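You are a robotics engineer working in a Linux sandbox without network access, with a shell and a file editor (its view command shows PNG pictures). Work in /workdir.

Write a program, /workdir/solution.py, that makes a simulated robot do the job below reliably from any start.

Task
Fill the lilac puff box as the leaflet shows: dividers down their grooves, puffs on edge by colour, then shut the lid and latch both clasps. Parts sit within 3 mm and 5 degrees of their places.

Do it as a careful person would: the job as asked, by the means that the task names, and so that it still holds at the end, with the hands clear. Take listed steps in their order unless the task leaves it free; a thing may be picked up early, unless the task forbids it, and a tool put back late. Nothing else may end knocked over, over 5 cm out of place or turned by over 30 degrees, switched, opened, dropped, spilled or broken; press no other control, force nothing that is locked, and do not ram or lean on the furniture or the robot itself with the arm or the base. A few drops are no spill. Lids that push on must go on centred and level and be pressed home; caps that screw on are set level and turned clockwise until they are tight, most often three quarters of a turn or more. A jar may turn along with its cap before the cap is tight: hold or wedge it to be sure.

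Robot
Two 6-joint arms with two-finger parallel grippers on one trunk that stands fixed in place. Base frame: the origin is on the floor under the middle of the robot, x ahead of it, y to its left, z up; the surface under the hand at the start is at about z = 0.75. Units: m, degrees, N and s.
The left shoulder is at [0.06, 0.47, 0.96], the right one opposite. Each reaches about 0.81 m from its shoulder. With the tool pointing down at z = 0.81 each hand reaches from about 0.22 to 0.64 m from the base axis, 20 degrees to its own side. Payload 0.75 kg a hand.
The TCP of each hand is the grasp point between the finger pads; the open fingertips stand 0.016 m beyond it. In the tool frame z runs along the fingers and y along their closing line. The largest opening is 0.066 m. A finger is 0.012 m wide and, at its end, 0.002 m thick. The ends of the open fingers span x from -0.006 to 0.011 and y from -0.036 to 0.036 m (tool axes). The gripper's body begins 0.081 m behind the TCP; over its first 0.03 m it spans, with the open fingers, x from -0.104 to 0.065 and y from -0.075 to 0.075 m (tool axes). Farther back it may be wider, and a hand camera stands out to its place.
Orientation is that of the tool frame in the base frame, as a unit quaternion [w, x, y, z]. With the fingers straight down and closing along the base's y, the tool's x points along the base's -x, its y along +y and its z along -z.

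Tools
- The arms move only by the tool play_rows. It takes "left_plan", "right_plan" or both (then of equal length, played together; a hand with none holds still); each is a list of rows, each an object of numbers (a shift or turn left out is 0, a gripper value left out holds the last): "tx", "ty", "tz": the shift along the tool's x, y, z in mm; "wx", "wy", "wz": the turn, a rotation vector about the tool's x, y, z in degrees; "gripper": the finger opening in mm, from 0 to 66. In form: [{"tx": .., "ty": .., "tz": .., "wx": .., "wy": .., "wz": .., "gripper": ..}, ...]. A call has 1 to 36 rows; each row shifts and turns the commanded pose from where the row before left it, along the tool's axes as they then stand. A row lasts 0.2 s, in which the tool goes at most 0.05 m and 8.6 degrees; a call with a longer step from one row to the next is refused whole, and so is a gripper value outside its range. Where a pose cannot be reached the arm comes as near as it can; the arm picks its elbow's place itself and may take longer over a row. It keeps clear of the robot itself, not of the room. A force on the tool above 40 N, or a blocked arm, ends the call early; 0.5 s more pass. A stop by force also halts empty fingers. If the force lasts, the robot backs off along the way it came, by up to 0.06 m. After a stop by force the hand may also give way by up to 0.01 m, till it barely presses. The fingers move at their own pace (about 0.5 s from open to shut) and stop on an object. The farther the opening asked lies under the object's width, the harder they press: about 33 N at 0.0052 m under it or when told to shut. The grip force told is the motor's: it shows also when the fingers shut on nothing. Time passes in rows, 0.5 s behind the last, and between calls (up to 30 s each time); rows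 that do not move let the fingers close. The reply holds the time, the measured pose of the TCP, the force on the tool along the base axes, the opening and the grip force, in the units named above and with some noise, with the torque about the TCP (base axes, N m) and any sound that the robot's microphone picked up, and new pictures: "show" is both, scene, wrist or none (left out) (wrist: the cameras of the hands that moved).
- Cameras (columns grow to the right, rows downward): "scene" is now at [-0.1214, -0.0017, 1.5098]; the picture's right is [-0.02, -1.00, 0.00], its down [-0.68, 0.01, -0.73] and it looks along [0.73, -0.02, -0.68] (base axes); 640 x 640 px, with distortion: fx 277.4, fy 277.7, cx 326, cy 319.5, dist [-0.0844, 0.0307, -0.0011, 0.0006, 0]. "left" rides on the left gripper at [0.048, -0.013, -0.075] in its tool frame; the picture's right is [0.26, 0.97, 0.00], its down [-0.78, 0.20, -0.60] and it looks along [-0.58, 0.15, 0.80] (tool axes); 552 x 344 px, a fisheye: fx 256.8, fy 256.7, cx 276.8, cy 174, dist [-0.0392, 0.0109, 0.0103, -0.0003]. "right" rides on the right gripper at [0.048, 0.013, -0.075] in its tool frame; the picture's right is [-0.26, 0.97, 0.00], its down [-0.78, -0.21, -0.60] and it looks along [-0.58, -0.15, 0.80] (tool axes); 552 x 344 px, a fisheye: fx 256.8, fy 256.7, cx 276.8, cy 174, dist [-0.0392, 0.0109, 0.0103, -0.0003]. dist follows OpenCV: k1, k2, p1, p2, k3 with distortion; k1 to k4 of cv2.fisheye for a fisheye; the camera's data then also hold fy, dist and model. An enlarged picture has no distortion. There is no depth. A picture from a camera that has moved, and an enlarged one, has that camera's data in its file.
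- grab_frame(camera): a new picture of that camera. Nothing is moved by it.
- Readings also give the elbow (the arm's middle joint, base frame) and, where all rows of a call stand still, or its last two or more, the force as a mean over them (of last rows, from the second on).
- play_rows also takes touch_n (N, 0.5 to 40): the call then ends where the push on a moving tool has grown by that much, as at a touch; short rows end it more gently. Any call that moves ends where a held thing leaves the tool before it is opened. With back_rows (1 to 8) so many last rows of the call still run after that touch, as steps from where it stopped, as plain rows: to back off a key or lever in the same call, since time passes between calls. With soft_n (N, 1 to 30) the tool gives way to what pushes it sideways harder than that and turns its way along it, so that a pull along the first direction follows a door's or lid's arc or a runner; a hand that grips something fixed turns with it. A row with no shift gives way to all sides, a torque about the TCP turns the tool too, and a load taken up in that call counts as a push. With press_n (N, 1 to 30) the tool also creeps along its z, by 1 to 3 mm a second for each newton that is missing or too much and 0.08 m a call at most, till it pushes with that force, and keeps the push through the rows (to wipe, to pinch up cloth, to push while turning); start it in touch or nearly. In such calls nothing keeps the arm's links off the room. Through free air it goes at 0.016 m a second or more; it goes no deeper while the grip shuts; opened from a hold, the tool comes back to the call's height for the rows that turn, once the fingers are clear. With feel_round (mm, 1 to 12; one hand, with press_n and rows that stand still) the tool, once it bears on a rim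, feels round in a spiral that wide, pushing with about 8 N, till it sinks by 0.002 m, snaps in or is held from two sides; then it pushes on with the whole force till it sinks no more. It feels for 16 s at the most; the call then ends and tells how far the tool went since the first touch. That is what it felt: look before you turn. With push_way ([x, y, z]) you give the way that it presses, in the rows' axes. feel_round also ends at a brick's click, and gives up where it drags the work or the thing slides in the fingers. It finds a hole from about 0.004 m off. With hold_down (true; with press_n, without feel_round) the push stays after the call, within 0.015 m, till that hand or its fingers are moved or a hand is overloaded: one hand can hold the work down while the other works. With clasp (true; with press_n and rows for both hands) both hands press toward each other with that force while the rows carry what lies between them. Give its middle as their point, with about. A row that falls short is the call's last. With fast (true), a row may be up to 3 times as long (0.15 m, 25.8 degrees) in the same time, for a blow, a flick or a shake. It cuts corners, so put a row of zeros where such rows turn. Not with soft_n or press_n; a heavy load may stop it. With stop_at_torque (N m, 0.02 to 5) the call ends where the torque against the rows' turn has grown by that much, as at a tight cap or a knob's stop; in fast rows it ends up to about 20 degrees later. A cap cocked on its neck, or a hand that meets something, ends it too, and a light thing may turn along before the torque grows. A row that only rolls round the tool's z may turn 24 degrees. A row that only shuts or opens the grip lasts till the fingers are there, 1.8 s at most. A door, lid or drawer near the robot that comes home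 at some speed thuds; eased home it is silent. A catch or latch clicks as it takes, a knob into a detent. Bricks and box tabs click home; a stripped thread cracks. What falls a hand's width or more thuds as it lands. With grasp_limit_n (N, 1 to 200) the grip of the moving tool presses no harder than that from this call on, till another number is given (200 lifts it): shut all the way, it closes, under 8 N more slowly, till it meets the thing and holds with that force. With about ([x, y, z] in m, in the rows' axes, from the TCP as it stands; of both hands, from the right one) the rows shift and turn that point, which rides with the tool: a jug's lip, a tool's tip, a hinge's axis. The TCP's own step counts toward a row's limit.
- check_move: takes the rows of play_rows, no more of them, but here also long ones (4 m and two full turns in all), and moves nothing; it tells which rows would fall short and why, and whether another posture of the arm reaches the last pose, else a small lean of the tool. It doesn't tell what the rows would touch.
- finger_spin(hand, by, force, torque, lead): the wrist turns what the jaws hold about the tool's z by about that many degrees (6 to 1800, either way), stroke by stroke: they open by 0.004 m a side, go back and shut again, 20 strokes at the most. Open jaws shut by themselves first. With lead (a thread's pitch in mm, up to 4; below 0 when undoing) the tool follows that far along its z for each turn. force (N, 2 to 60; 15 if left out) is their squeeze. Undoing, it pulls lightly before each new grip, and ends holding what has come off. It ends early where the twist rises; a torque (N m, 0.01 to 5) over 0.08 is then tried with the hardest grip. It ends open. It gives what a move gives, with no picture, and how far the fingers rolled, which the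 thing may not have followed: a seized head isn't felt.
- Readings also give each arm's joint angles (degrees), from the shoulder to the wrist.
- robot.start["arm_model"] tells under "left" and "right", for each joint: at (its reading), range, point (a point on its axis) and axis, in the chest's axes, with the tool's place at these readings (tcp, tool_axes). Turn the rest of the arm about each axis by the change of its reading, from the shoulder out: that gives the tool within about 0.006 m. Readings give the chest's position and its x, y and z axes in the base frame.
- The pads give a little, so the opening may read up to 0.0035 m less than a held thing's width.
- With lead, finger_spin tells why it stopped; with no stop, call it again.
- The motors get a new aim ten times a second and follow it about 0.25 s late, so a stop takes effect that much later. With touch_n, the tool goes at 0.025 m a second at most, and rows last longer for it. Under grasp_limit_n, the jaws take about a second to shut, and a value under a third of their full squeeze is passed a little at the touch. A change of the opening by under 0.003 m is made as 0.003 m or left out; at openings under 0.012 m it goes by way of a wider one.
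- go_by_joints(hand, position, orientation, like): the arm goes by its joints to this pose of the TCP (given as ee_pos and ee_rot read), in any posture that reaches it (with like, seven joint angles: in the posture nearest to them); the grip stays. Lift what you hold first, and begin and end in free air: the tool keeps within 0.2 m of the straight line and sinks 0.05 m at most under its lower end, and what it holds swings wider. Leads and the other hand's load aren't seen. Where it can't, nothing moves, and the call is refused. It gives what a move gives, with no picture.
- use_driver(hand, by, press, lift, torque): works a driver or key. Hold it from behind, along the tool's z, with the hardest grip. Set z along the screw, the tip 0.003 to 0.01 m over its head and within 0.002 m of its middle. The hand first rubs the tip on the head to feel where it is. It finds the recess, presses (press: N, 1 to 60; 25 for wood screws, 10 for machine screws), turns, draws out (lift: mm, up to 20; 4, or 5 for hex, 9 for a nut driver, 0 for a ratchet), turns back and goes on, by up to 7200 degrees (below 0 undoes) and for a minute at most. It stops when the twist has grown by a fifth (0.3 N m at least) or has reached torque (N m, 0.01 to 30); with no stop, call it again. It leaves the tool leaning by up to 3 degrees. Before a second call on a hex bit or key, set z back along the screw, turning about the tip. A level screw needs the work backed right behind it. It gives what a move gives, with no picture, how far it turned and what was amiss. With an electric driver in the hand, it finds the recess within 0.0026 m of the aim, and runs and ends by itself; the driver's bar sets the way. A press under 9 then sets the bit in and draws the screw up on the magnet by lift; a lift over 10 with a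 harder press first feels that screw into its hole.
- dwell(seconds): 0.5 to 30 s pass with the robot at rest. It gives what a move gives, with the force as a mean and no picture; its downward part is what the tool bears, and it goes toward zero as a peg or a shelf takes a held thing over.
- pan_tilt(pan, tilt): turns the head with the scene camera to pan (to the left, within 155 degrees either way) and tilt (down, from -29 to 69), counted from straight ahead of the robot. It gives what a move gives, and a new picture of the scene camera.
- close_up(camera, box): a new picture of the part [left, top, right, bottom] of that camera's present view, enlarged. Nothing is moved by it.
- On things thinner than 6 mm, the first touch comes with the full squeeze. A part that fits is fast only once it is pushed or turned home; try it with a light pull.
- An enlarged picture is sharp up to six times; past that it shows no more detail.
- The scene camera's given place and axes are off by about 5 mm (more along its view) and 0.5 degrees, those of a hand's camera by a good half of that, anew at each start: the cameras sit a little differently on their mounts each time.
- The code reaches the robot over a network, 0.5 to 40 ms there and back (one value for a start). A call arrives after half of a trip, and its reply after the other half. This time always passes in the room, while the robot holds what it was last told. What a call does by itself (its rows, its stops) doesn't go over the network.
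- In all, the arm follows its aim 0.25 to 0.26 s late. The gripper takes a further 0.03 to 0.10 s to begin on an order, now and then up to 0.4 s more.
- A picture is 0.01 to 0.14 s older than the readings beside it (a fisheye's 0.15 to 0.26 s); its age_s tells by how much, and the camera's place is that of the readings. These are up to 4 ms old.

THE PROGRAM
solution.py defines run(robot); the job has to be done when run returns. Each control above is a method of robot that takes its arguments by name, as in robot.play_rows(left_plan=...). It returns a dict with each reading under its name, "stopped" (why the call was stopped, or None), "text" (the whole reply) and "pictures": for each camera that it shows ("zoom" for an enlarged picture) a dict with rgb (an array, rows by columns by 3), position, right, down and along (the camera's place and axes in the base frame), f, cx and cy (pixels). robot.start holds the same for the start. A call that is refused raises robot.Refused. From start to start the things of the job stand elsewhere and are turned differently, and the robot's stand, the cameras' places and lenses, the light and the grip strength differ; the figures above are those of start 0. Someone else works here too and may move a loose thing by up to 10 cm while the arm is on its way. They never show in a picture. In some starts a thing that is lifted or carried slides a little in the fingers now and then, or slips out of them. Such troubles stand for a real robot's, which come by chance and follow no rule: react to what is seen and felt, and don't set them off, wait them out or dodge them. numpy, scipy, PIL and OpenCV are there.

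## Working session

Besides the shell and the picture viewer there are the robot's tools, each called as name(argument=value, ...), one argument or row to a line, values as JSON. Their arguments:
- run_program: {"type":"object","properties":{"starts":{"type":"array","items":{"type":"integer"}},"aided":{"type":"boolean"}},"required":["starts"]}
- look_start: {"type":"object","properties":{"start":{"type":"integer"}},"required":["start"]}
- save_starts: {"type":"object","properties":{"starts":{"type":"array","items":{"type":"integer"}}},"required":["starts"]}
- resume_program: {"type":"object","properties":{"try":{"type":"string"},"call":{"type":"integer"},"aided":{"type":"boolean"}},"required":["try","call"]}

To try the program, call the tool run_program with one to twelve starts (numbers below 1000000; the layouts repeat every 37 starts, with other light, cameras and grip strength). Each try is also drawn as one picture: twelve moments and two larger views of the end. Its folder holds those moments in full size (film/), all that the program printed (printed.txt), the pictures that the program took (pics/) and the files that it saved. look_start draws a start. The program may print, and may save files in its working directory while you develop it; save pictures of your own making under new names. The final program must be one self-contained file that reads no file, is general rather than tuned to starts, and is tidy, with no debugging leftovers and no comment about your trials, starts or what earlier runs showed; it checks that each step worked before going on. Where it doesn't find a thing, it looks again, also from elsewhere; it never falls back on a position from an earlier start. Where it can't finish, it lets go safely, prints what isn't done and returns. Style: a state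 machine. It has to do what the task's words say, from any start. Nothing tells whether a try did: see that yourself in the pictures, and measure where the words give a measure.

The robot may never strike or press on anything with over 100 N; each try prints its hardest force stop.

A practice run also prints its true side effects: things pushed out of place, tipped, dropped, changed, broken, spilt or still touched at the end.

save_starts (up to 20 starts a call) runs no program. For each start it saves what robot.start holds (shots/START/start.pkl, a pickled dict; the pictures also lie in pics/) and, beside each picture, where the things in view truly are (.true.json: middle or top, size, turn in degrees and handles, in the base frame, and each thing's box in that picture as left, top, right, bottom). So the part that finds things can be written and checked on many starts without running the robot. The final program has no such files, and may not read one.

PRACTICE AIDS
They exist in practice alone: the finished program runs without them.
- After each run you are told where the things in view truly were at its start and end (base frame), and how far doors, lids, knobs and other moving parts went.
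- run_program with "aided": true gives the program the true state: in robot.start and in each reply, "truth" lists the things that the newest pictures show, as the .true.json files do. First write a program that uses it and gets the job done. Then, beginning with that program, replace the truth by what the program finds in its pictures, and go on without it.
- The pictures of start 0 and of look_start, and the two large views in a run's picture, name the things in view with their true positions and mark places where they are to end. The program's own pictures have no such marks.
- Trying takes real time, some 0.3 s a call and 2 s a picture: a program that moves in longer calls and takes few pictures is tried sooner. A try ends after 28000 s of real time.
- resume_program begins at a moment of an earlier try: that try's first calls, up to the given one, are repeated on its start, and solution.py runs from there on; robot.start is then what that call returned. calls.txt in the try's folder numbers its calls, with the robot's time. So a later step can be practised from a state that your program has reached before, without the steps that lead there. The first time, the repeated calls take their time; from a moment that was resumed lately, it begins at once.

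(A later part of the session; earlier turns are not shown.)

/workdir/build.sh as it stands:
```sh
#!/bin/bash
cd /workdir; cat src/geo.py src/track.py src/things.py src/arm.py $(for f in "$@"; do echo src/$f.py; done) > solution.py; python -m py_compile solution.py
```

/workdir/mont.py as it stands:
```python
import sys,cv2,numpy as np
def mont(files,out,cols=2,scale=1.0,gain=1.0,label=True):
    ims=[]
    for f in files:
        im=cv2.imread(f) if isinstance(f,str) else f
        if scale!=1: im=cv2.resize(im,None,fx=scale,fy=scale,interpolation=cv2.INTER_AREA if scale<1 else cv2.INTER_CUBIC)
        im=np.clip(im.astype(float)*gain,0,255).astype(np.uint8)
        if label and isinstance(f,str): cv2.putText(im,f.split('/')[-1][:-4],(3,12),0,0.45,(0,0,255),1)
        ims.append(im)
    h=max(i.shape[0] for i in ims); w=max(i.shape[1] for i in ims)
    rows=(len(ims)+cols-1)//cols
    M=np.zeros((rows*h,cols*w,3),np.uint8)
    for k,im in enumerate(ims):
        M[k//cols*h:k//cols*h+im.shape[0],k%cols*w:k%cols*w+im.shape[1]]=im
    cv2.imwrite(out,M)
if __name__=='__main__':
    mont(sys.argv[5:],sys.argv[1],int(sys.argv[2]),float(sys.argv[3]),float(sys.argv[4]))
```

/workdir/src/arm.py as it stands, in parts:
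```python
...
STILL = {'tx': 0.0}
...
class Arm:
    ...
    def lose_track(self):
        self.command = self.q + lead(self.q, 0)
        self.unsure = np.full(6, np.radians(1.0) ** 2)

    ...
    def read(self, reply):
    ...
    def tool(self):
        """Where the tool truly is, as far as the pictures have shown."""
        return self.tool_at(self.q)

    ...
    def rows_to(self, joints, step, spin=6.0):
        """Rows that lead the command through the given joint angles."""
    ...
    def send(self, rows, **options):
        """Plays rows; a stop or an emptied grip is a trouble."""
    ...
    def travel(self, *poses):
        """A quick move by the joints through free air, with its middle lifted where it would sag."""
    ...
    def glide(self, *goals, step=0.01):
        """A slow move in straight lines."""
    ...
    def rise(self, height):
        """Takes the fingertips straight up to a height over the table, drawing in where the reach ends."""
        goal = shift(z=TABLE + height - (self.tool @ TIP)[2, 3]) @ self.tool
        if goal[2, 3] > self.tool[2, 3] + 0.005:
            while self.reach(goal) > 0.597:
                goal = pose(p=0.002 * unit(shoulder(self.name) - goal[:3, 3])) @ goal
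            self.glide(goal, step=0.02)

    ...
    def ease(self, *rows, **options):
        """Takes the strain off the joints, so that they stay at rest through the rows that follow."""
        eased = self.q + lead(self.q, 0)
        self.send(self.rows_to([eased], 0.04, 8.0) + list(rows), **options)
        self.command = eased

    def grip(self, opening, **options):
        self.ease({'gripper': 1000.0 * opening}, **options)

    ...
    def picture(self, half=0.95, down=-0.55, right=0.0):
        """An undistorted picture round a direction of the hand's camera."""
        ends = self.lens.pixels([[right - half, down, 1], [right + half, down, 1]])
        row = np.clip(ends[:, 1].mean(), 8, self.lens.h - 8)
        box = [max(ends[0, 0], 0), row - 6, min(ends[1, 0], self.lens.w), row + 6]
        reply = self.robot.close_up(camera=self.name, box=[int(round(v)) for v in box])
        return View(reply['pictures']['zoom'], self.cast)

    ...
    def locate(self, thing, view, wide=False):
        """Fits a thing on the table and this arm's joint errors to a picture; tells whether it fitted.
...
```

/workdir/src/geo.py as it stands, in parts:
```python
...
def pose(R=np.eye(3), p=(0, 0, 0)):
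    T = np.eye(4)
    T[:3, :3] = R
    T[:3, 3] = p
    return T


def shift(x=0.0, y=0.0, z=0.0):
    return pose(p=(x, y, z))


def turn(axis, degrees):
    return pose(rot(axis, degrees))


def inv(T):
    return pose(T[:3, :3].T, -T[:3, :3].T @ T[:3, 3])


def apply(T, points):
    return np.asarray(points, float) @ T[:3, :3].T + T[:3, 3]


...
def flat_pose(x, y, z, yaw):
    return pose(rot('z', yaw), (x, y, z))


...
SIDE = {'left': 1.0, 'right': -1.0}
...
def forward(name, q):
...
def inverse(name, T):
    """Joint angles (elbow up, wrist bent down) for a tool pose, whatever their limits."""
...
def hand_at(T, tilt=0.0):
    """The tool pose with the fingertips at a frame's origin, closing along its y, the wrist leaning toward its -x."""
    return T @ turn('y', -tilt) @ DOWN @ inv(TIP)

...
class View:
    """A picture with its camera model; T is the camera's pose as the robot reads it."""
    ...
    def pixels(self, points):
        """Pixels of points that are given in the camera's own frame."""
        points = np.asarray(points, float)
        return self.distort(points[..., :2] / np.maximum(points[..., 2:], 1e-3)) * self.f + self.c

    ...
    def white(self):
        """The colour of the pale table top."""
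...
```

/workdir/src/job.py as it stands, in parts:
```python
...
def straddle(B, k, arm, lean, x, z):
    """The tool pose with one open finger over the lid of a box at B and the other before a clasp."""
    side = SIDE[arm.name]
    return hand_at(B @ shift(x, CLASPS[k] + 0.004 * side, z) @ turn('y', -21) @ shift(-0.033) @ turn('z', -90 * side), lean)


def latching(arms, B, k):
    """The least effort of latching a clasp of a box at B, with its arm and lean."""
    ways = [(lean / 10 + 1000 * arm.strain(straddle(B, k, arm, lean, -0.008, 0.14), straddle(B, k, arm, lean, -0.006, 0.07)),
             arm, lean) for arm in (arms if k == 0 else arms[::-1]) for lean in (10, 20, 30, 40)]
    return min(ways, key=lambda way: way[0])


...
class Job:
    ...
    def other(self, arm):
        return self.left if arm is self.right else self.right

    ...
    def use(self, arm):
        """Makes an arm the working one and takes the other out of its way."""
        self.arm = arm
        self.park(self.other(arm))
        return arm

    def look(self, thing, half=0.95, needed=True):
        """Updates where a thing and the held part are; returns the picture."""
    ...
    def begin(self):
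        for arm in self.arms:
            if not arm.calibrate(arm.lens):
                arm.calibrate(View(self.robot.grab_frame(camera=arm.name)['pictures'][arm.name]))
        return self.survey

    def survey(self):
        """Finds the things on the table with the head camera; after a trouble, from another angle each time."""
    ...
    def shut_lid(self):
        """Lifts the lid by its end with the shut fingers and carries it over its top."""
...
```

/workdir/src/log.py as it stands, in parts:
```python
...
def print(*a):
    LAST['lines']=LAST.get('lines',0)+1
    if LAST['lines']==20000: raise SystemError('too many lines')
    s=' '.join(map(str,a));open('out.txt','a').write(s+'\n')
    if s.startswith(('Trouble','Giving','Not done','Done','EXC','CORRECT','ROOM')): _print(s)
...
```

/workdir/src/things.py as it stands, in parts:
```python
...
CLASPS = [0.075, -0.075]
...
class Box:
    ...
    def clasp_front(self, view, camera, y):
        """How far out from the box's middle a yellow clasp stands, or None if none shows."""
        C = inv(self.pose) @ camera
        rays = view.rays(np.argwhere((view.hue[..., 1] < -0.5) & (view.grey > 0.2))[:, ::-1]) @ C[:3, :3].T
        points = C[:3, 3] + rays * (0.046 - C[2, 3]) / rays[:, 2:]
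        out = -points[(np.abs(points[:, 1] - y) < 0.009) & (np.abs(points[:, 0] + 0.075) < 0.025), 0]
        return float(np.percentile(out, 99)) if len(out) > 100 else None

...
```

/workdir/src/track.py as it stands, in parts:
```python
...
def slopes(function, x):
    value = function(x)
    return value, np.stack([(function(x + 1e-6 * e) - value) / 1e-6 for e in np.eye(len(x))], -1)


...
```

```bash
cd /workdir && cat > src/p5.py <<'EOF'

def side_view(job,viewer,k,tag):
    C=viewer.tool@viewer.mount;p=apply(inv(C),apply(job.box.pose,[-0.045,CLASPS[k],0.06]))
    uv=viewer.lens.pixels(p[None])[0];h=40
    r=job.robot.close_up(camera=viewer.name,box=[int(uv[0]-h),int(max(0,uv[1]-h)),int(uv[0]+h),int(min(343,uv[1]+h))])
    v=View(r['pictures']['zoom']);cv2.imwrite('side_%s.jpg'%tag,np.clip(v.rgb[:,:,::-1]*(200/v.white.max()),0,255).astype(np.uint8))
def state(arm,box,tag):
    T=inv(box.pose)@arm.tool;w=arm.width/2
    tips=apply(T,[(0.0038,w,0.0164),(0.0038,-w,0.0164)]);tips=tips[np.argsort(tips[:,0])]
    print('   ',tag,'near',(tips[0]*1000).round(1),'far',(tips[1]*1000).round(1),'alpha %.1f'%np.degrees(np.arctan2(tips[1,2]-tips[0,2],tips[1,0]-tips[0,0])),'w %.1f'%(arm.width*1000),arm.reply[arm.name+'_gripper_force'],'F',(box.pose[:3,:3].T@arm.force).round(1))
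def probe(job):
    job.begin();job.survey();job.shut_lid();box=job.box
    k=0;arm,lean=latching(job.arms,box.pose,k)[1:];viewer=job.other(arm);s=SIDE[viewer.name]
    def above(x,z): return straddle(box.pose,k,arm,lean,x,z)
    def front():
        arm.travel(above(-0.008,0.14));view=arm.picture();arm.locate(box,view,wide=True)
        print('front',box.clasp_front(view,arm.tool@arm.mount,CLASPS[k]))
    job.use(arm).rise(0.13);arm.grip(0.066,grasp_limit_n=200);front()
    T=hand_at(box.pose@flat_pose(-0.085,0.15*s,0.045,-s*85),42);viewer.offset=viewer.offsets.get('box',viewer.offset)
    viewer.travel(shift(z=0.1)@T,T)
    arm.glide(above(-0.008,0.1),step=0.02);job.look(box,needed=False)
    arm.glide(above(-0.007,0.085));state(arm,box,'85');side_view(job,viewer,k,'0')
    arm.glide(above(-0.006,0.074));state(arm,box,'74');side_view(job,viewer,k,'1')
    arm.send([STILL]*10,press_n=24,push_way=list(-arm.tool[2,:3]));state(arm,box,'press');side_view(job,viewer,k,'2')
    for n,o in enumerate((62,59,56)):
        arm.send([{'gripper':float(o)}]);state(arm,box,str(o));side_view(job,viewer,k,str(3+n))
    arm.send([{'gripper':66.0}]);state(arm,box,'open')
    for n in range(8):
        d=arm.tool[2,:3]*4
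        arm.send([dict(tx=d[0],ty=d[1],tz=d[2])]);state(arm,box,'up')
    arm.lose_track();arm.rise(0.095);front()
EOF
./build.sh job log p5 && echo ok
```

```text
ok
```

run_program(
  starts=[35,18],
  aided=true,
)

```text
start 35: the program ran to its end; ended at 82 s after 55 calls; force stops 0; side effects: pb brown puff0 is still touched; picture: runs/031_start35/film.png
truly, at the start (base frame, m): lilac puff box middle [0.411, -0.036, 0.779], turned -89.0 degrees; divider middle [0.441, 0.333, 0.785], turned -127.0 degrees; divider middle [0.418, 0.303, 0.785], turned -127.0 degrees; divider middle [0.395, 0.272, 0.785], turned -127.0 degrees; divider middle [0.373, 0.242, 0.785], turned -127.0 degrees; divider middle [0.35, 0.212, 0.785], turned -127.0 degrees; brown cushion puff middle [0.344, -0.244, 0.785], turned 3.0 degrees; brown cushion puff middle [0.431, -0.396, 0.785], turned 3.0 degrees; purple cushion puff middle [0.268, -0.351, 0.785], turned 3.0 degrees; purple cushion puff middle [0.426, -0.292, 0.785], turned 3.0 degrees; pink cushion puff middle [0.351, -0.4, 0.785], turned 3.0 degrees; pink cushion puff middle [0.264, -0.247, 0.785], turned 3.0 degrees; yellow cushion puff middle [0.346, -0.296, 0.785], turned 3.0 degrees; yellow cushion puff middle [0.428, -0.344, 0.785], turned 3.0 degrees; green cushion puff middle [0.266, -0.299, 0.785], turned 3.0 degrees; green cushion puff middle [0.348, -0.348, 0.785], turned 3.0 degrees
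truly, at the end (base frame, m): lilac puff box middle [0.411, -0.049, 0.779], turned -94.0 degrees; divider middle [0.441, 0.333, 0.785], turned -127.0 degrees; divider middle [0.418, 0.303, 0.785], turned -127.0 degrees; divider middle [0.395, 0.272, 0.785], turned -127.0 degrees; divider middle [0.373, 0.242, 0.785], turned -127.0 degrees; divider middle [0.35, 0.212, 0.785], turned -127.0 degrees; brown cushion puff middle [0.344, -0.246, 0.785], turned 34.0 degrees; brown cushion puff middle [0.431, -0.396, 0.785], turned 3.0 degrees; purple cushion puff middle [0.268, -0.351, 0.785], turned 3.0 degrees; purple cushion puff middle [0.426, -0.292, 0.785], turned 3.0 degrees; pink cushion puff middle [0.351, -0.4, 0.785], turned 3.0 degrees; pink cushion puff middle [0.264, -0.247, 0.785], turned 3.0 degrees; yellow cushion puff middle [0.346, -0.296, 0.785], turned 3.0 degrees; yellow cushion puff middle [0.428, -0.344, 0.785], turned 3.0 degrees; green cushion puff middle [0.266, -0.299, 0.785], turned 3.0 degrees; green cushion puff middle [0.348, -0.348, 0.785], turned 3.0 degrees
Done score: n 15 worst P1 448.0 P3 388.7 P5 369.5 yaw 38

start 18: the program ran to its end; ended at 78 s after 55 calls; force stops 0; side effects: none; picture: runs/031_start18/film.png
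truly, at the start (base frame, m): lilac puff box middle [0.318, 0.045, 0.779], turned -64.0 degrees; divider middle [0.359, 0.423, 0.785], turned -68.0 degrees; divider middle [0.373, 0.388, 0.785], turned -68.0 degrees; divider middle [0.388, 0.353, 0.785], turned -68.0 degrees; divider middle [0.402, 0.318, 0.785], turned -68.0 degrees; divider middle [0.416, 0.282, 0.785], turned -68.0 degrees; brown cushion puff middle [0.368, -0.183, 0.785], turned -15.0 degrees; brown cushion puff middle [0.405, -0.355, 0.785], turned -15.0 degrees; purple cushion puff middle [0.264, -0.263, 0.785], turned -15.0 degrees; purple cushion puff middle [0.432, -0.254, 0.785], turned -15.0 degrees; pink cushion puff middle [0.328, -0.334, 0.785], turned -15.0 degrees; pink cushion puff middle [0.291, -0.162, 0.785], turned -15.0 degrees; yellow cushion puff middle [0.355, -0.233, 0.785], turned -15.0 degrees; yellow cushion puff middle [0.418, -0.304, 0.785], turned -15.0 degrees; green cushion puff middle [0.277, -0.213, 0.785], turned -15.0 degrees; green cushion puff middle [0.341, -0.284, 0.785], turned -15.0 degrees
truly, at the end (base frame, m): lilac puff box middle [0.316, 0.059, 0.779], turned -61.0 degrees; divider middle [0.359, 0.423, 0.785], turned -68.0 degrees; divider middle [0.373, 0.388, 0.785], turned -68.0 degrees; divider middle [0.388, 0.353, 0.785], turned -68.0 degrees; divider middle [0.402, 0.318, 0.785], turned -68.0 degrees; divider middle [0.416, 0.282, 0.785], turned -68.0 degrees; brown cushion puff middle [0.368, -0.183, 0.785], turned -15.0 degrees; brown cushion puff middle [0.405, -0.355, 0.785], turned -15.0 degrees; purple cushion puff middle [0.264, -0.263, 0.785], turned -15.0 degrees; purple cushion puff middle [0.432, -0.254, 0.785], turned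 -15.0 degrees; pink cushion puff middle [0.328, -0.334, 0.785], turned -15.0 degrees; pink cushion puff middle [0.291, -0.162, 0.785], turned -15.0 degrees; yellow cushion puff middle [0.355, -0.233, 0.785], turned -15.0 degrees; yellow cushion puff middle [0.418, -0.304, 0.785], turned -15.0 degrees; green cushion puff middle [0.277, -0.213, 0.785], turned -15.0 degrees; green cushion puff middle [0.341, -0.284, 0.785], turned -15.0 degrees
Done score: n 15 worst P1 521.6 P5 405.9 P3 390.7 yaw 44
```

```bash
cd /workdir && for s in 35 18; do awk '/STATE shut_lid/{f=1} f' runs/031_start$s/out.txt | grep -v TRUE | cut -c1-190; done; python mont.py v/m.png 3 0.9 1 runs/031_start35/side_*.jpg; python mont.py v/m2.png 3 0.9 1 runs/031_start18/side_*.jpg
```

```text
STATE shut_lid call 4 t 9 goal None
TRACE shut_lid box [411. -36. 779.] 1.0 tilt 0 
LID left (58, -70, -80) 0.4444444444444444
  0 l box ok {'wide': True} s 0.98 n 159 moved [-1.   4.6  0.4] tip [-36.8  42.5 219. ] [  0.3 -10.9  -1.8]
  1 l box ok  s 0.89 n 94 moved [0.3 0.5 0. ] tip [ 33.7  93.4 124.1] [-0.5 -4.4  0.5]
  2 l box ok  s 0.47 n 43 moved [ 3.7 -0.9 -0.8] tip [114.2 162.4  63.6] [-35.4 -50.8 -62.5]
  heard thud
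  3 l box ok {'wide': True} s 0.69 n 111 moved [ -4.5 -15.   -2.5] tip [-40.5  90.2 132.7] [  8.2 -24.6 -87.3]
front 0.07472205066229058
  4 l box ok  s 0.81 n 131 moved [ 0.5  2.1 -0.4] tip [-38.4  78.4  86.5] [  9.3 -23.7 -90.7]
    85 near [-68.3  78.1  62.7] far [-6.9 78.1 86.6] alpha 21.3 w 65.9 0.1 F [ 0.5 -1.   3.1]
    74 near [-65.3  78.4  52.7] far [-3.9 78.6 76.8] alpha 21.5 w 65.9 0.0 F [ 2.  -1.6  4. ]
    press near [-58.   74.1  50.3] far [ 2.4 75.  75.8] alpha 22.9 w 65.5 0.1 F [-3.7  5.7 20.9]
    62 near [-56.7  73.2  50.4] far [ 0.3 74.2 74.5] alpha 22.9 w 61.9 0.1 F [-6.9 10.3 25.1]
    59 near [-56.   72.8  50.7] far [ 0.  73.9 74.3] alpha 22.8 w 60.8 6.7 F [-6.9  8.3 23.7]
    56 near [-55.3  72.1  51. ] far [ 0.  72.9 74.5] alpha 23.0 w 60.1 11.5 F [-7.2  9.8 22.4]
    open near [-56.9  71.8  50.6] far [ 3.1 72.8 76.2] alpha 23.1 w 65.2 0.0 F [-5.9  9.3 22.5]
    up near [-57.1  71.8  50.7] far [ 3.  72.9 76.2] alpha 23.0 w 65.2 0.1 F [-4.6  6.  18.4]
    up near [-57.   71.7  50.7] far [ 3.1 73.  75.9] alpha 22.7 w 65.2 0.1 F [-3.1  4.7 14.8]
    up near [-57.6  71.8  50.9] far [ 2.9 73.2 75.9] alpha 22.5 w 65.5 0.0 F [-0.5  1.5 10.9]
    up near [-58.1  72.7  51.2] far [ 2.5 73.8 76.1] alpha 22.4 w 65.5 0.1 F [ 1.  -0.9  7.4]
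    up near [-59.4  74.   51.2] far [ 1.2 75.1 75.8] alpha 22.1 w 65.5 0.0 F [ 1.8 -3.   5.4]
    up near [-60.9  75.5  51.1] far [-0.  76.5 75.3] alpha 21.7 w 65.5 0.1 F [ 2.4 -2.9  3.6]
    up near [-62.3  77.4  51.4] far [-0.9 78.2 75.3] alpha 21.3 w 65.9 0.1 F [ 2.5 -2.7  1.2]
    up near [-63.7  79.2  51.7] far [-2.2 80.  75.3] alpha 20.9 w 65.9 0.1 F [ 3.2 -3.4  0.5]
  5 l box ok {'wide': True} s 0.77 n 125 moved [-2.   1.  -0.3] tip [-39.3  77.4 129. ] [  8.5 -24.3 -89.9]
front 0.06581501908692246
Done score: n 15 worst P1 448.0 P3 388.7 P5 369.5 yaw 38
END t 82 box [414.1 -46.4 750. ] [ 0.  0. -3.]
STATE shut_lid call 4 t 10 goal None
TRACE shut_lid box [318.  45. 779.] 26.0 tilt 0 
LID right (58, -62, -80) 3.0
  0 r box ok {'wide': True} s 0.96 n 166 moved [ 4.2 -3.  -0.4] tip [-16.3  -3.1 217.8] [ -1.4 -10.2   1.5]
  1 r box ok  s 0.85 n 94 moved [-2.2 -1.7 -0. ] tip [ 36.2 -92.9 126.2] [-0.2 -4.1 -0.4]
  2 r box ok  s 0.62 n 41 moved [-2.  -1.9 -0.6] tip [ 126.5 -156.1   58.3] [ 32.2 -52.5  56.6]
  heard thud
  3 r box ok {'wide': True} s 0.67 n 76 moved [ 2.7 15.9  3.1] tip [-40.4  58.5 134.1] [ -8.7 -24.5  87.2]
front 0.07528271791401632
  4 r box ok  s 0.75 n 60 moved [ 0.6 -0.3  0.2] tip [-37.9  72.1  89.9] [ -9.2 -24.1  90.5]
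    85 near [-69.2  72.6  64.3] far [-7.6 72.4 88.1] alpha 21.1 w 66.1 0.0 F [1.2 1.9 3.4]
    74 near [-65.9  71.7  52.5] far [-4.5 71.8 76.4] alpha 21.3 w 65.9 0.1 F [-0.5  0.1  3.5]
    press near [-61.5  74.2  50.1] far [-0.6 74.4 75.3] alpha 22.5 w 65.9 0.0 F [-4.  -2.9 13.1]
    62 near [-60.   74.9  50.1] far [-1.5 75.  74.4] alpha 22.6 w 63.4 4.7 F [-8.4 -7.7 17.9]
    59 near [-59.6  75.1  50.1] far [-1.7 75.  74.3] alpha 22.6 w 62.8 11.6 F [-6.4 -5.5 17.4]
    56 near [-54.8  76.6  52.2] far [-2.5 76.4 74.7] alpha 23.3 w 56.9 2.9 F [-3.7 -3.  17.2]
    open near [-59.9  75.8  50.4] far [ 1.  75.5 76.2] alpha 23.0 w 66.1 0.0 F [-5.  -4.8  0.2]
    up near [-58.1  76.5  46.6] far [ 1.7 76.1 74.6] alpha 25.1 w 66.1 0.1 F [4.  4.9 9.8]
    up near [-58.1  76.4  46.6] far [ 1.7 76.1 74.7] alpha 25.2 w 66.1 0.1 F [3.3 4.2 6.6]
    up near [-59.1  76.1  47.1] far [ 0.9 75.8 75. ] alpha 24.9 w 66.1 0.3 F [4.7 5.1 2.9]
    up near [-60.4  74.7  47.6] far [-0.3 74.5 75.1] alpha 24.5 w 66.1 0.0 F [6.6 9.  2.7]
    up near [-62.1  73.2  47.9] far [-1.8 73.1 74.8] alpha 24.0 w 66.1 0.1 F [6.3 7.8 1.5]
    up near [-63.1  72.2  48.5] far [-2.6 72.2 75.2] alpha 23.8 w 66.1 0.0 F [ 4.8  6.8 -0.1]
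    up near [-64.5  71.   48.8] far [-3.8 70.9 75. ] alpha 23.3 w 66.1 0.0 F [ 8.2  8.2 -1.6]
    up near [-66.2  69.7  49.2] far [-5.4 69.8 75.2] alpha 23.1 w 66.1 0.1 F [ 9.1 10.3 -3.9]
  5 r box ok {'wide': True} s 0.72 n 69 moved [ 4.4  0.  -0.6] tip [-49.2  56.8 106.1] [ -9.8 -20.7  92.8]
front 0.06631527845310607
Done score: n 15 worst P1 521.6 P5 405.9 P3 390.7 yaw 44
END t 78 box [317.3  60.8 750. ] [ 0.   0.  28.7]
```

View /workdir/v/m.png

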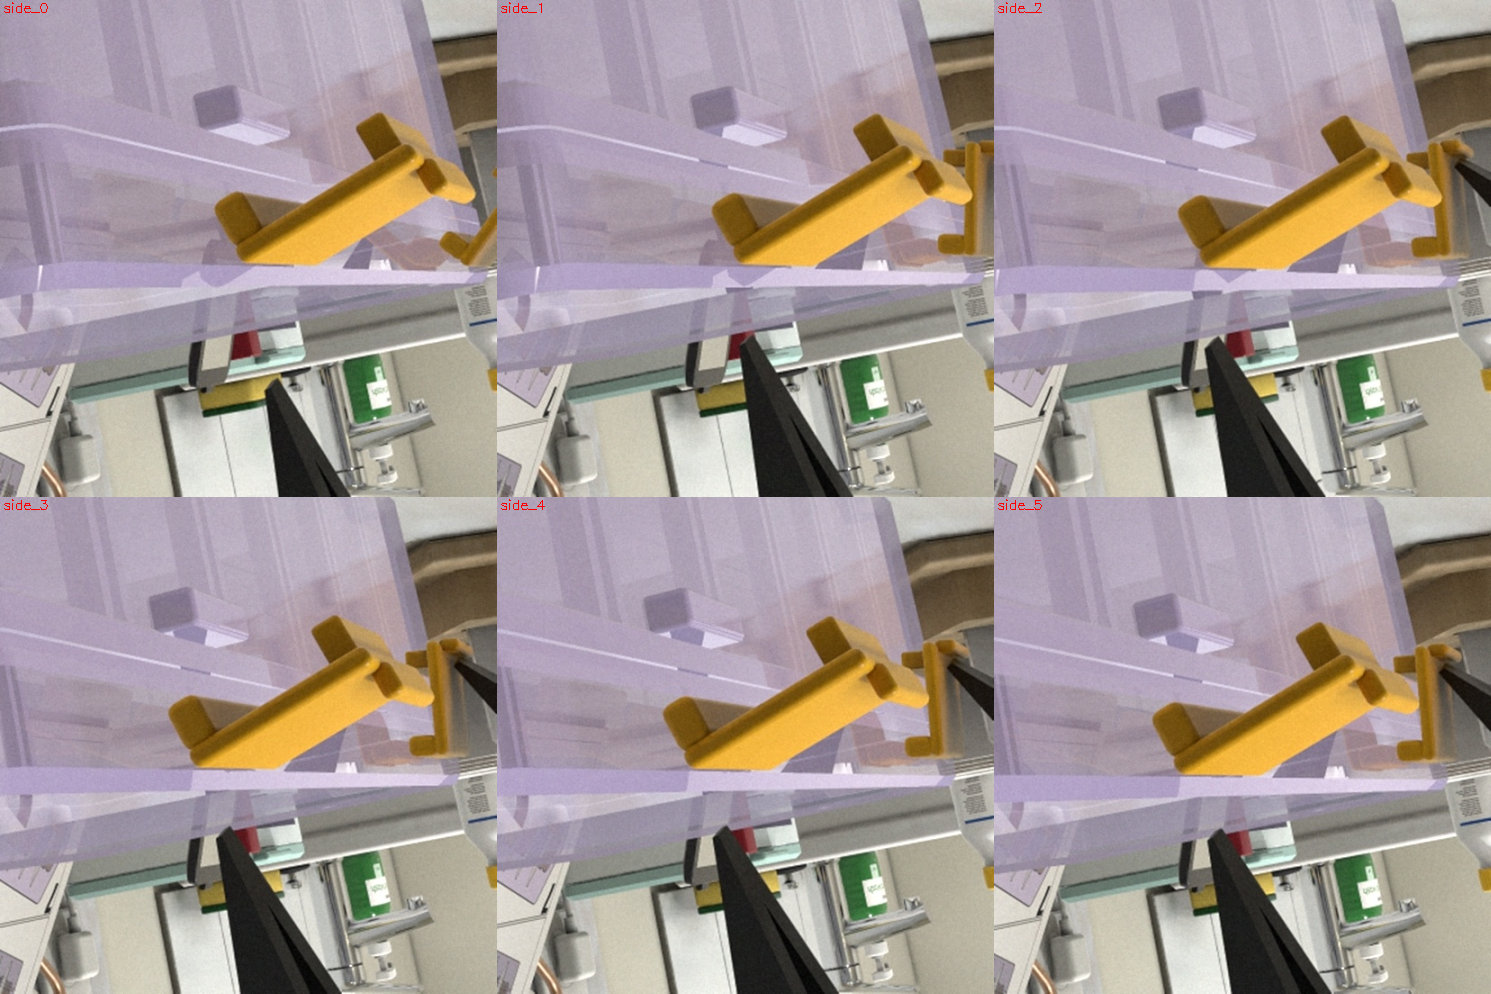

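View /workdir/v/m2.png

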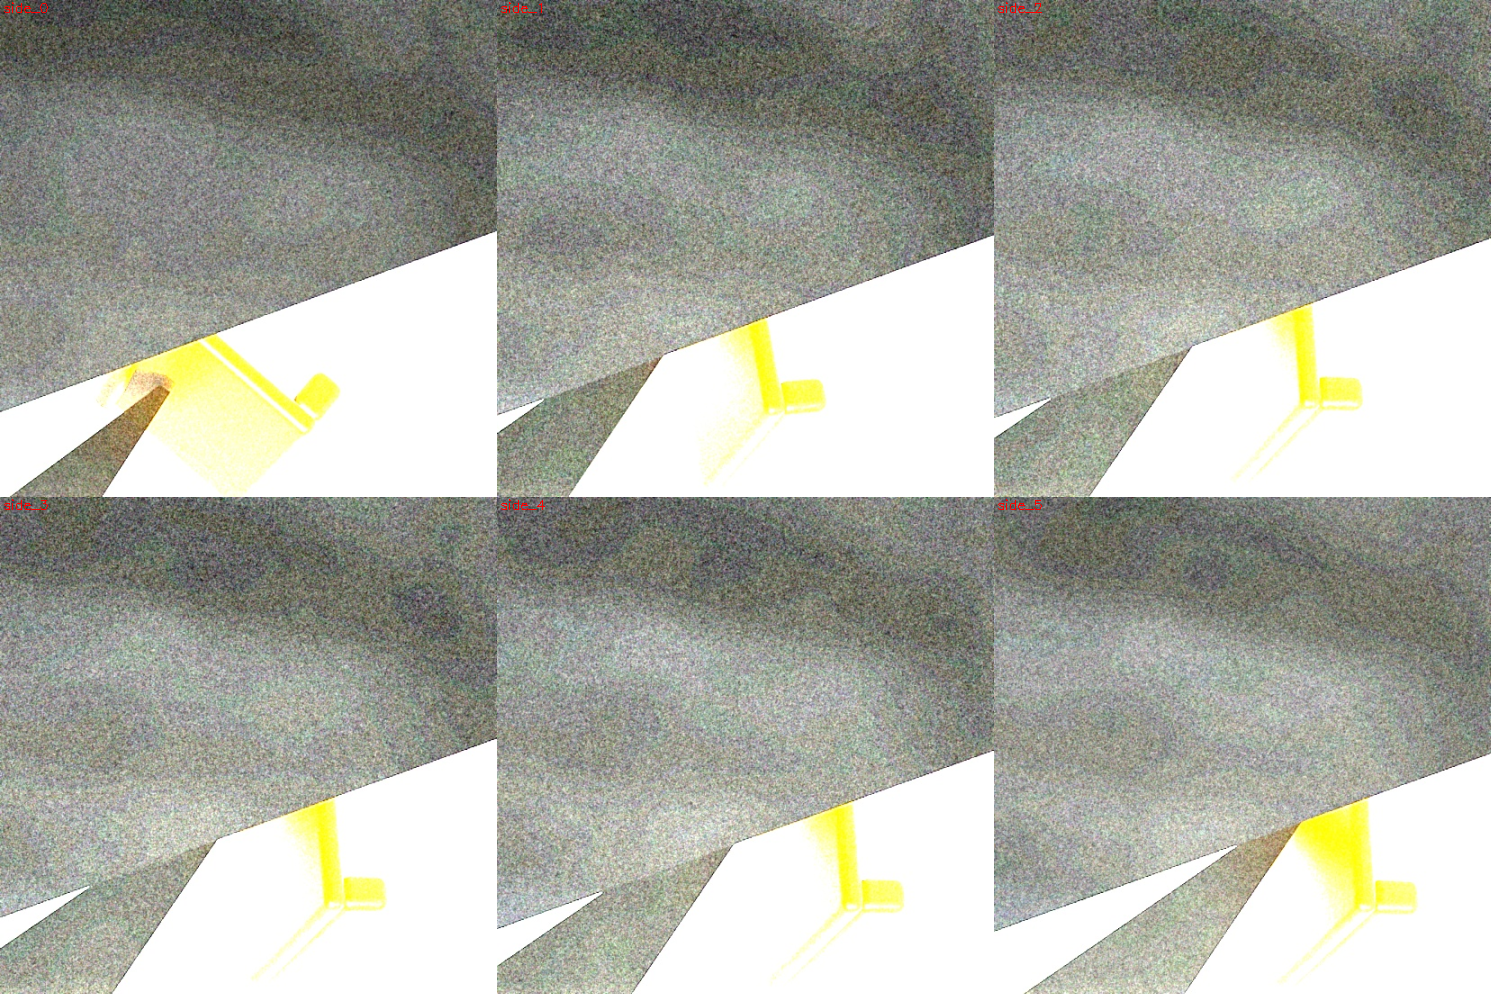

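```bash
cd /workdir && cat > src/p6.py <<'EOF'

def wrench(arm): return np.r_[arm.force,arm.reply[arm.name+'_ft_torque']]
def jac(arm,q):
    T0=forward(arm.name,q)
    def f(q):
        T=forward(arm.name,q);return np.r_[T[:3,3],Rot.from_matrix(T[:3,:3]@T0[:3,:3].T).as_rotvec()]
    return slopes(f,q)[1]
def probe(job):
    job.begin()
    for arm in job.arms:
        s=SIDE[arm.name];arm.travel(hand_at(flat_pose(0.42,0.25*s,0.95,-50*s),20));arm.ease(STILL,STILL,STILL)
        for j in range(6):
            out=[]
            for d in (1,-1,-1,1):
                q0=arm.q.copy();t0=jac(arm,arm.q).T@wrench(arm)
                dq=np.zeros(6);dq[j]=np.radians([0.2,0.4,0.3,0.1,0.07,0.2][j])*d
                arm.send(arm.rows_to([arm.command+dq],0.04)+[STILL]*4);arm.command=arm.command+dq
                t1=jac(arm,arm.q).T@wrench(arm)
                print(arm.name,j,'dq',np.degrees(dq[j]).round(2),'moved',np.degrees(arm.q-q0).round(2),'dtau',(t1-t0).round(2))
EOF
python - <<'EOF'
import sys;sys.path.insert(0,'.')
exec(open('src/geo.py').read());exec(open('src/track.py').read())
def jac(name,q):
    T0=forward(name,q)
    def f(q):
        T=forward(name,q);return np.r_[T[:3,3],Rot.from_matrix(T[:3,:3]@T0[:3,:3].T).as_rotvec()]
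    return slopes(f,q)[1]
np.set_printoptions(precision=2,suppress=True)
for name,B,k,dF,dz in (('left',flat_pose(0.414,-0.046,0.75,-3),0,(-0.5+5.9,1.5-9.3,10.9-22.5),0.012),('right',flat_pose(0.317,0.06,0.75,28.7),0,(-0.7,-0.7,-3.2),0.004)):
    side=SIDE[name]
    T=hand_at(B @ shift(0, CLASPS[k] + 0.004 * side, 0.074) @ turn('y', -22) @ shift(-0.033) @ turn('z', -90 * side), 10)
    q=inverse(name,T);J=jac(name,q)
    dq=np.linalg.solve(J,[0,0,dz,0,0,0]);tau=J.T@np.r_[B[:3,:3]@dF,0,0,0]
    print(np.degrees(q),np.degrees(dq),tau,-tau/dq)
EOF
```

```text
Traceback (most recent call last):
  File "<stdin>", line 11, in <module>
NameError: name 'CLASPS' is not defined
```

```bash
cd /workdir && python - <<'EOF'
exec(open('src/geo.py').read());exec(open('src/track.py').read());exec(open('src/things.py').read())
def jac(name,q):
    T0=forward(name,q)
    def f(q):
        T=forward(name,q);return np.r_[T[:3,3],Rot.from_matrix(T[:3,:3]@T0[:3,:3].T).as_rotvec()]
    return slopes(f,q)[1]
np.set_printoptions(precision=2,suppress=True)
for name,B,k,dF,dz in (('left',flat_pose(0.414,-0.046,0.75,-3),0,(-0.5+5.9,1.5-9.3,10.9-22.5),0.012),('right',flat_pose(0.317,0.06,0.75,28.7),0,(-0.7,-0.7,-3.2),0.004)):
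    side=SIDE[name]
    T=hand_at(B @ shift(0, CLASPS[k] + 0.004 * side, 0.074) @ turn('y', -22) @ shift(-0.033) @ turn('z', -90 * side), 10)
    q=inverse(name,T);J=jac(name,q)
    dq=np.linalg.solve(J,[0,0,dz,0,0,0]);tau=J.T@np.r_[B[:3,:3]@dF,0,0,0]
    print(np.degrees(q),np.degrees(dq),tau,tau/dq)
EOF
./build.sh job log p6
```

```text
[-57.89  34.35  88.89  19.52  37.18  23.47] [ 0.   -1.26 -0.38 -0.72  1.55  0.91] [-0.42  5.01  0.44 -0.19 -1.05  0.  ] [-6.77e+08 -2.27e+02 -6.63e+01  1.50e+01 -3.90e+01  0.00e+00]
[ 74.41  44.99  68.68 -11.81  44.25 -39.36] [-0.   -0.36 -0.15  0.11  0.49 -0.15] [-0.02  2.07  1.42  0.1   0.41  0.  ] [73622888.7      -332.1      -554.17       52.3        47.99       -0.  ]
```

run_program(
  starts=[35],
)

```text
start 35: the program ran to its end; ended at 82 s after 52 calls; force stops 0; side effects: none; picture: runs/032_start35/film.png
truly, at the start (base frame, m): lilac puff box middle [0.411, -0.036, 0.779], turned -89.0 degrees; divider middle [0.441, 0.333, 0.785], turned -127.0 degrees; divider middle [0.418, 0.303, 0.785], turned -127.0 degrees; divider middle [0.395, 0.272, 0.785], turned -127.0 degrees; divider middle [0.373, 0.242, 0.785], turned -127.0 degrees; divider middle [0.35, 0.212, 0.785], turned -127.0 degrees; brown cushion puff middle [0.344, -0.244, 0.785], turned 3.0 degrees; brown cushion puff middle [0.431, -0.396, 0.785], turned 3.0 degrees; purple cushion puff middle [0.268, -0.351, 0.785], turned 3.0 degrees; purple cushion puff middle [0.426, -0.292, 0.785], turned 3.0 degrees; pink cushion puff middle [0.351, -0.4, 0.785], turned 3.0 degrees; pink cushion puff middle [0.264, -0.247, 0.785], turned 3.0 degrees; yellow cushion puff middle [0.346, -0.296, 0.785], turned 3.0 degrees; yellow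 cushion puff middle [0.428, -0.344, 0.785], turned 3.0 degrees; green cushion puff middle [0.266, -0.299, 0.785], turned 3.0 degrees; green cushion puff middle [0.348, -0.348, 0.785], turned 3.0 degrees
truly, at the end (base frame, m): lilac puff box middle [0.411, -0.036, 0.779], turned -89.0 degrees; divider middle [0.441, 0.333, 0.785], turned -127.0 degrees; divider middle [0.418, 0.303, 0.785], turned -127.0 degrees; divider middle [0.395, 0.272, 0.785], turned -127.0 degrees; divider middle [0.373, 0.242, 0.785], turned -127.0 degrees; divider middle [0.35, 0.212, 0.785], turned -127.0 degrees; brown cushion puff middle [0.344, -0.244, 0.785], turned 3.0 degrees; brown cushion puff middle [0.431, -0.396, 0.785], turned 3.0 degrees; purple cushion puff middle [0.268, -0.351, 0.785], turned 3.0 degrees; purple cushion puff middle [0.426, -0.292, 0.785], turned 3.0 degrees; pink cushion puff middle [0.351, -0.4, 0.785], turned 3.0 degrees; pink cushion puff middle [0.264, -0.247, 0.785], turned 3.0 degrees; yellow cushion puff middle [0.346, -0.296, 0.785], turned 3.0 degrees; yellow cushion puff middle [0.428, -0.344, 0.785], turned 3.0 degrees; green cushion puff middle [0.266, -0.299, 0.785], turned 3.0 degrees; green cushion puff middle [0.348, -0.348, 0.785], turned 3.0 degrees
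```

```bash
cd /workdir && cat runs/032_start35/out.txt
```

```text
STATE begin call 0 t 0 goal None
left 0 dq 0.2 moved [ 0.15 -0.   -0.01  0.23 -0.07  0.18] dtau [0.13 0.11 0.15 0.14 0.19 0.16]
left 0 dq -0.2 moved [ 0.02 -0.    0.    0.08 -0.02 -0.33] dtau [ 0.31 -0.05 -0.24  0.05 -0.13 -0.05]
left 0 dq -0.2 moved [-0.01  0.   -0.02  0.03  0.49  0.06] dtau [-0.23  0.66  1.81 -0.01  0.81 -0.08]
left 0 dq 0.2 moved [ 0.01 -0.01 -0.05 -0.2  -0.1  -0.04] dtau [-0.21 -0.5  -1.23 -0.13 -0.47  0.01]
left 1 dq 0.4 moved [-0.    0.01 -0.01 -0.   -0.05 -0.  ] dtau [-0.03 -0.16  1.16  0.04  0.64  0.03]
left 1 dq -0.4 moved [ 0.01  0.02  0.02  0.24 -0.13  0.01] dtau [ 0.4   0.3  -1.09  0.1  -0.72 -0.  ]
left 1 dq -0.4 moved [-0.01 -0.01 -0.02 -0.11  0.14  0.01] dtau [-0.37  0.59  0.1  -0.09 -0.27 -0.01]
left 1 dq 0.4 moved [-0.   -0.02 -0.04 -0.1  -0.17  0.02] dtau [ 0.14 -0.91 -1.06 -0.02 -0.19 -0.01]
left 2 dq 0.3 moved [-0.    0.    0.   -0.    0.16 -0.  ] dtau [ 0.13 -0.15 -0.32  0.02 -0.18  0.02]
left 2 dq -0.3 moved [ 0.    0.01 -0.02 -0.    0.27 -0.01] dtau [-0.22  0.76  2.53  0.01  1.26 -0.03]
left 2 dq -0.3 moved [-0.    0.   -0.04 -0.01 -0.53  0.1 ] dtau [-0.12 -0.28 -0.95 -0.02 -0.41  0.  ]
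left 2 dq 0.3 moved [ 0.01  0.   -0.   -0.    0.27 -0.02] dtau [ 0.27  0.06  0.16  0.05 -0.05  0.  ]
left 3 dq 0.1 moved [ 0.    0.   -0.03  0.01  0.01 -0.  ] dtau [-0.11 -0.13 -0.07 -0.05  0.01 -0.02]
left 3 dq -0.1 moved [ 0.01 -0.   -0.02  0.   -0.    0.  ] dtau [0.01 0.11 0.08 0.06 0.   0.06]
left 3 dq -0.1 moved [ 0.   -0.   -0.01 -0.    0.02 -0.  ] dtau [ 0.04 -0.21 -0.27 -0.04 -0.09 -0.04]
left 3 dq 0.1 moved [ 0.01 -0.   -0.02  0.   -0.    0.  ] dtau [ 0.06  0.03 -0.05  0.02 -0.03 -0.01]
left 4 dq 0.07 moved [ 0.01 -0.   -0.02  0.   -0.    0.  ] dtau [-0.03  0.04  0.1   0.02  0.07  0.03]
left 4 dq -0.07 moved [-0.01  0.01 -0.01 -0.   -0.02 -0.  ] dtau [-0.11  0.04 -0.04 -0.07 -0.03 -0.02]
left 4 dq -0.07 moved [0. 0. 0. 0. 0. 0.] dtau [ 0.2  -0.29 -0.3   0.05 -0.1   0.  ]
left 4 dq 0.07 moved [ 0.   -0.    0.01  0.   -0.04  0.  ] dtau [-0.13 -0.1  -0.15 -0.03 -0.07  0.01]
left 5 dq 0.2 moved [ 0.01 -0.    0.   -0.01 -0.1   0.41] dtau [ 0.04 -0.18 -0.9  -0.05 -0.54 -0.01]
left 5 dq -0.2 moved [ 0.    0.   -0.01  0.04  0.03 -0.01] dtau [ 0.16  0.03  0.17  0.04  0.12 -0.01]
left 5 dq -0.2 moved [ 0.   -0.01  0.02  0.17 -0.01 -0.48] dtau [ 0.18  0.08 -0.13  0.16 -0.07  0.1 ]
left 5 dq 0.2 moved [-0.01  0.    0.02 -0.    0.   -0.  ] dtau [-0.13 -0.   -0.01 -0.07  0.01 -0.01]
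right 0 dq 0.2 moved [-0.01 -0.   -0.03 -0.    0.02  0.  ] dtau [-0.3  -0.12 -0.41 -0.12 -0.21 -0.04]
right 0 dq -0.2 moved [ 0.01 -0.   -0.02  0.    0.01 -0.12] dtau [ 0.37  0.03  0.07  0.16 -0.06  0.05]
right 0 dq -0.2 moved [-0.1  -0.   -0.01  0.06 -0.02 -0.18] dtau [ 0.14  0.01 -0.32  0.08 -0.2   0.02]
right 0 dq 0.2 moved [-0.   -0.   -0.01  0.    0.02  0.  ] dtau [-0.36  0.09  0.28 -0.21  0.14 -0.09]
right 1 dq 0.4 moved [-0.    0.01  0.   -0.12  0.16 -0.01] dtau [ 0.04 -0.23  1.45  0.01  0.91  0.06]
right 1 dq -0.4 moved [ 0.01 -0.   -0.07  0.05  0.28  0.13] dtau [ 0.12  0.71  0.67 -0.19  0.17 -0.12]
right 1 dq -0.4 moved [ 0.01 -0.04  0.04  0.04 -0.21  0.03] dtau [-0.07 -0.15 -2.35  0.31 -1.42  0.17]
right 1 dq 0.4 moved [-0.02  0.   -0.03 -0.02 -0.15 -0.01] dtau [-0.01 -0.42  0.49 -0.01  0.47  0.04]
right 2 dq 0.3 moved [ 0.   -0.01  0.04 -0.12  0.08 -0.13] dtau [-0.28 -0.49 -1.27 -0.03 -0.64 -0.08]
right 2 dq -0.3 moved [-0.01 -0.   -0.03 -0.01 -0.04  0.22] dtau [ 0.13  0.66  1.39 -0.09  0.81 -0.05]
right 2 dq -0.3 moved [ 0.04 -0.   -0.24 -0.04  0.25  0.14] dtau [ 0.18  0.61  1.77 -0.03  0.76  0.09]
right 2 dq 0.3 moved [-0.   -0.    0.02 -0.01 -0.38 -0.01] dtau [-0.2  -1.36 -3.57  0.16 -1.64 -0.01]
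right 3 dq 0.1 moved [-0.01 -0.01  0.02  0.28  0.04 -0.12] dtau [0.05 0.04 0.31 0.   0.06 0.01]
right 3 dq -0.1 moved [0. 0. 0. 0. 0. 0.] dtau [ 0.19  0.05  0.27  0.03  0.16 -0.03]
right 3 dq -0.1 moved [-0.02 -0.   -0.02 -0.13  0.3  -0.02] dtau [-0.23  0.47  1.24 -0.1   0.56 -0.01]
right 3 dq 0.1 moved [0. 0. 0. 0. 0. 0.] dtau [ 0.06 -0.02 -0.1   0.02 -0.03 -0.02]
right 4 dq 0.07 moved [-0.   -0.   -0.01  0.    0.02  0.  ] dtau [-0.09 -0.15 -0.07  0.    0.01  0.03]
right 4 dq -0.07 moved [0. 0. 0. 0. 0. 0.] dtau [-0.05 -0.01 -0.03 -0.04 -0.04 -0.02]
right 4 dq -0.07 moved [0. 0. 0. 0. 0. 0.] dtau [0.06 0.07 0.   0.04 0.01 0.  ]
right 4 dq 0.07 moved [ 0.01 -0.   -0.02  0.01  0.01  0.  ] dtau [ 0.13 -0.04 -0.    0.03  0.02 -0.  ]
right 5 dq 0.2 moved [0. 0. 0. 0. 0. 0.] dtau [-0.16 -0.08 -0.1  -0.03 -0.03  0.02]
right 5 dq -0.2 moved [0. 0. 0. 0. 0. 0.] dtau [-0.02  0.05  0.11 -0.02  0.06  0.01]
right 5 dq -0.2 moved [-0.   -0.   -0.01  0.    0.02  0.  ] dtau [ 0.06  0.12  0.08 -0.06  0.   -0.08]
right 5 dq 0.2 moved [-0.01 -0.    0.   -0.01  0.01 -0.  ] dtau [ 0.06 -0.09 -0.1   0.08  0.01  0.04]
END t 82 box False
```

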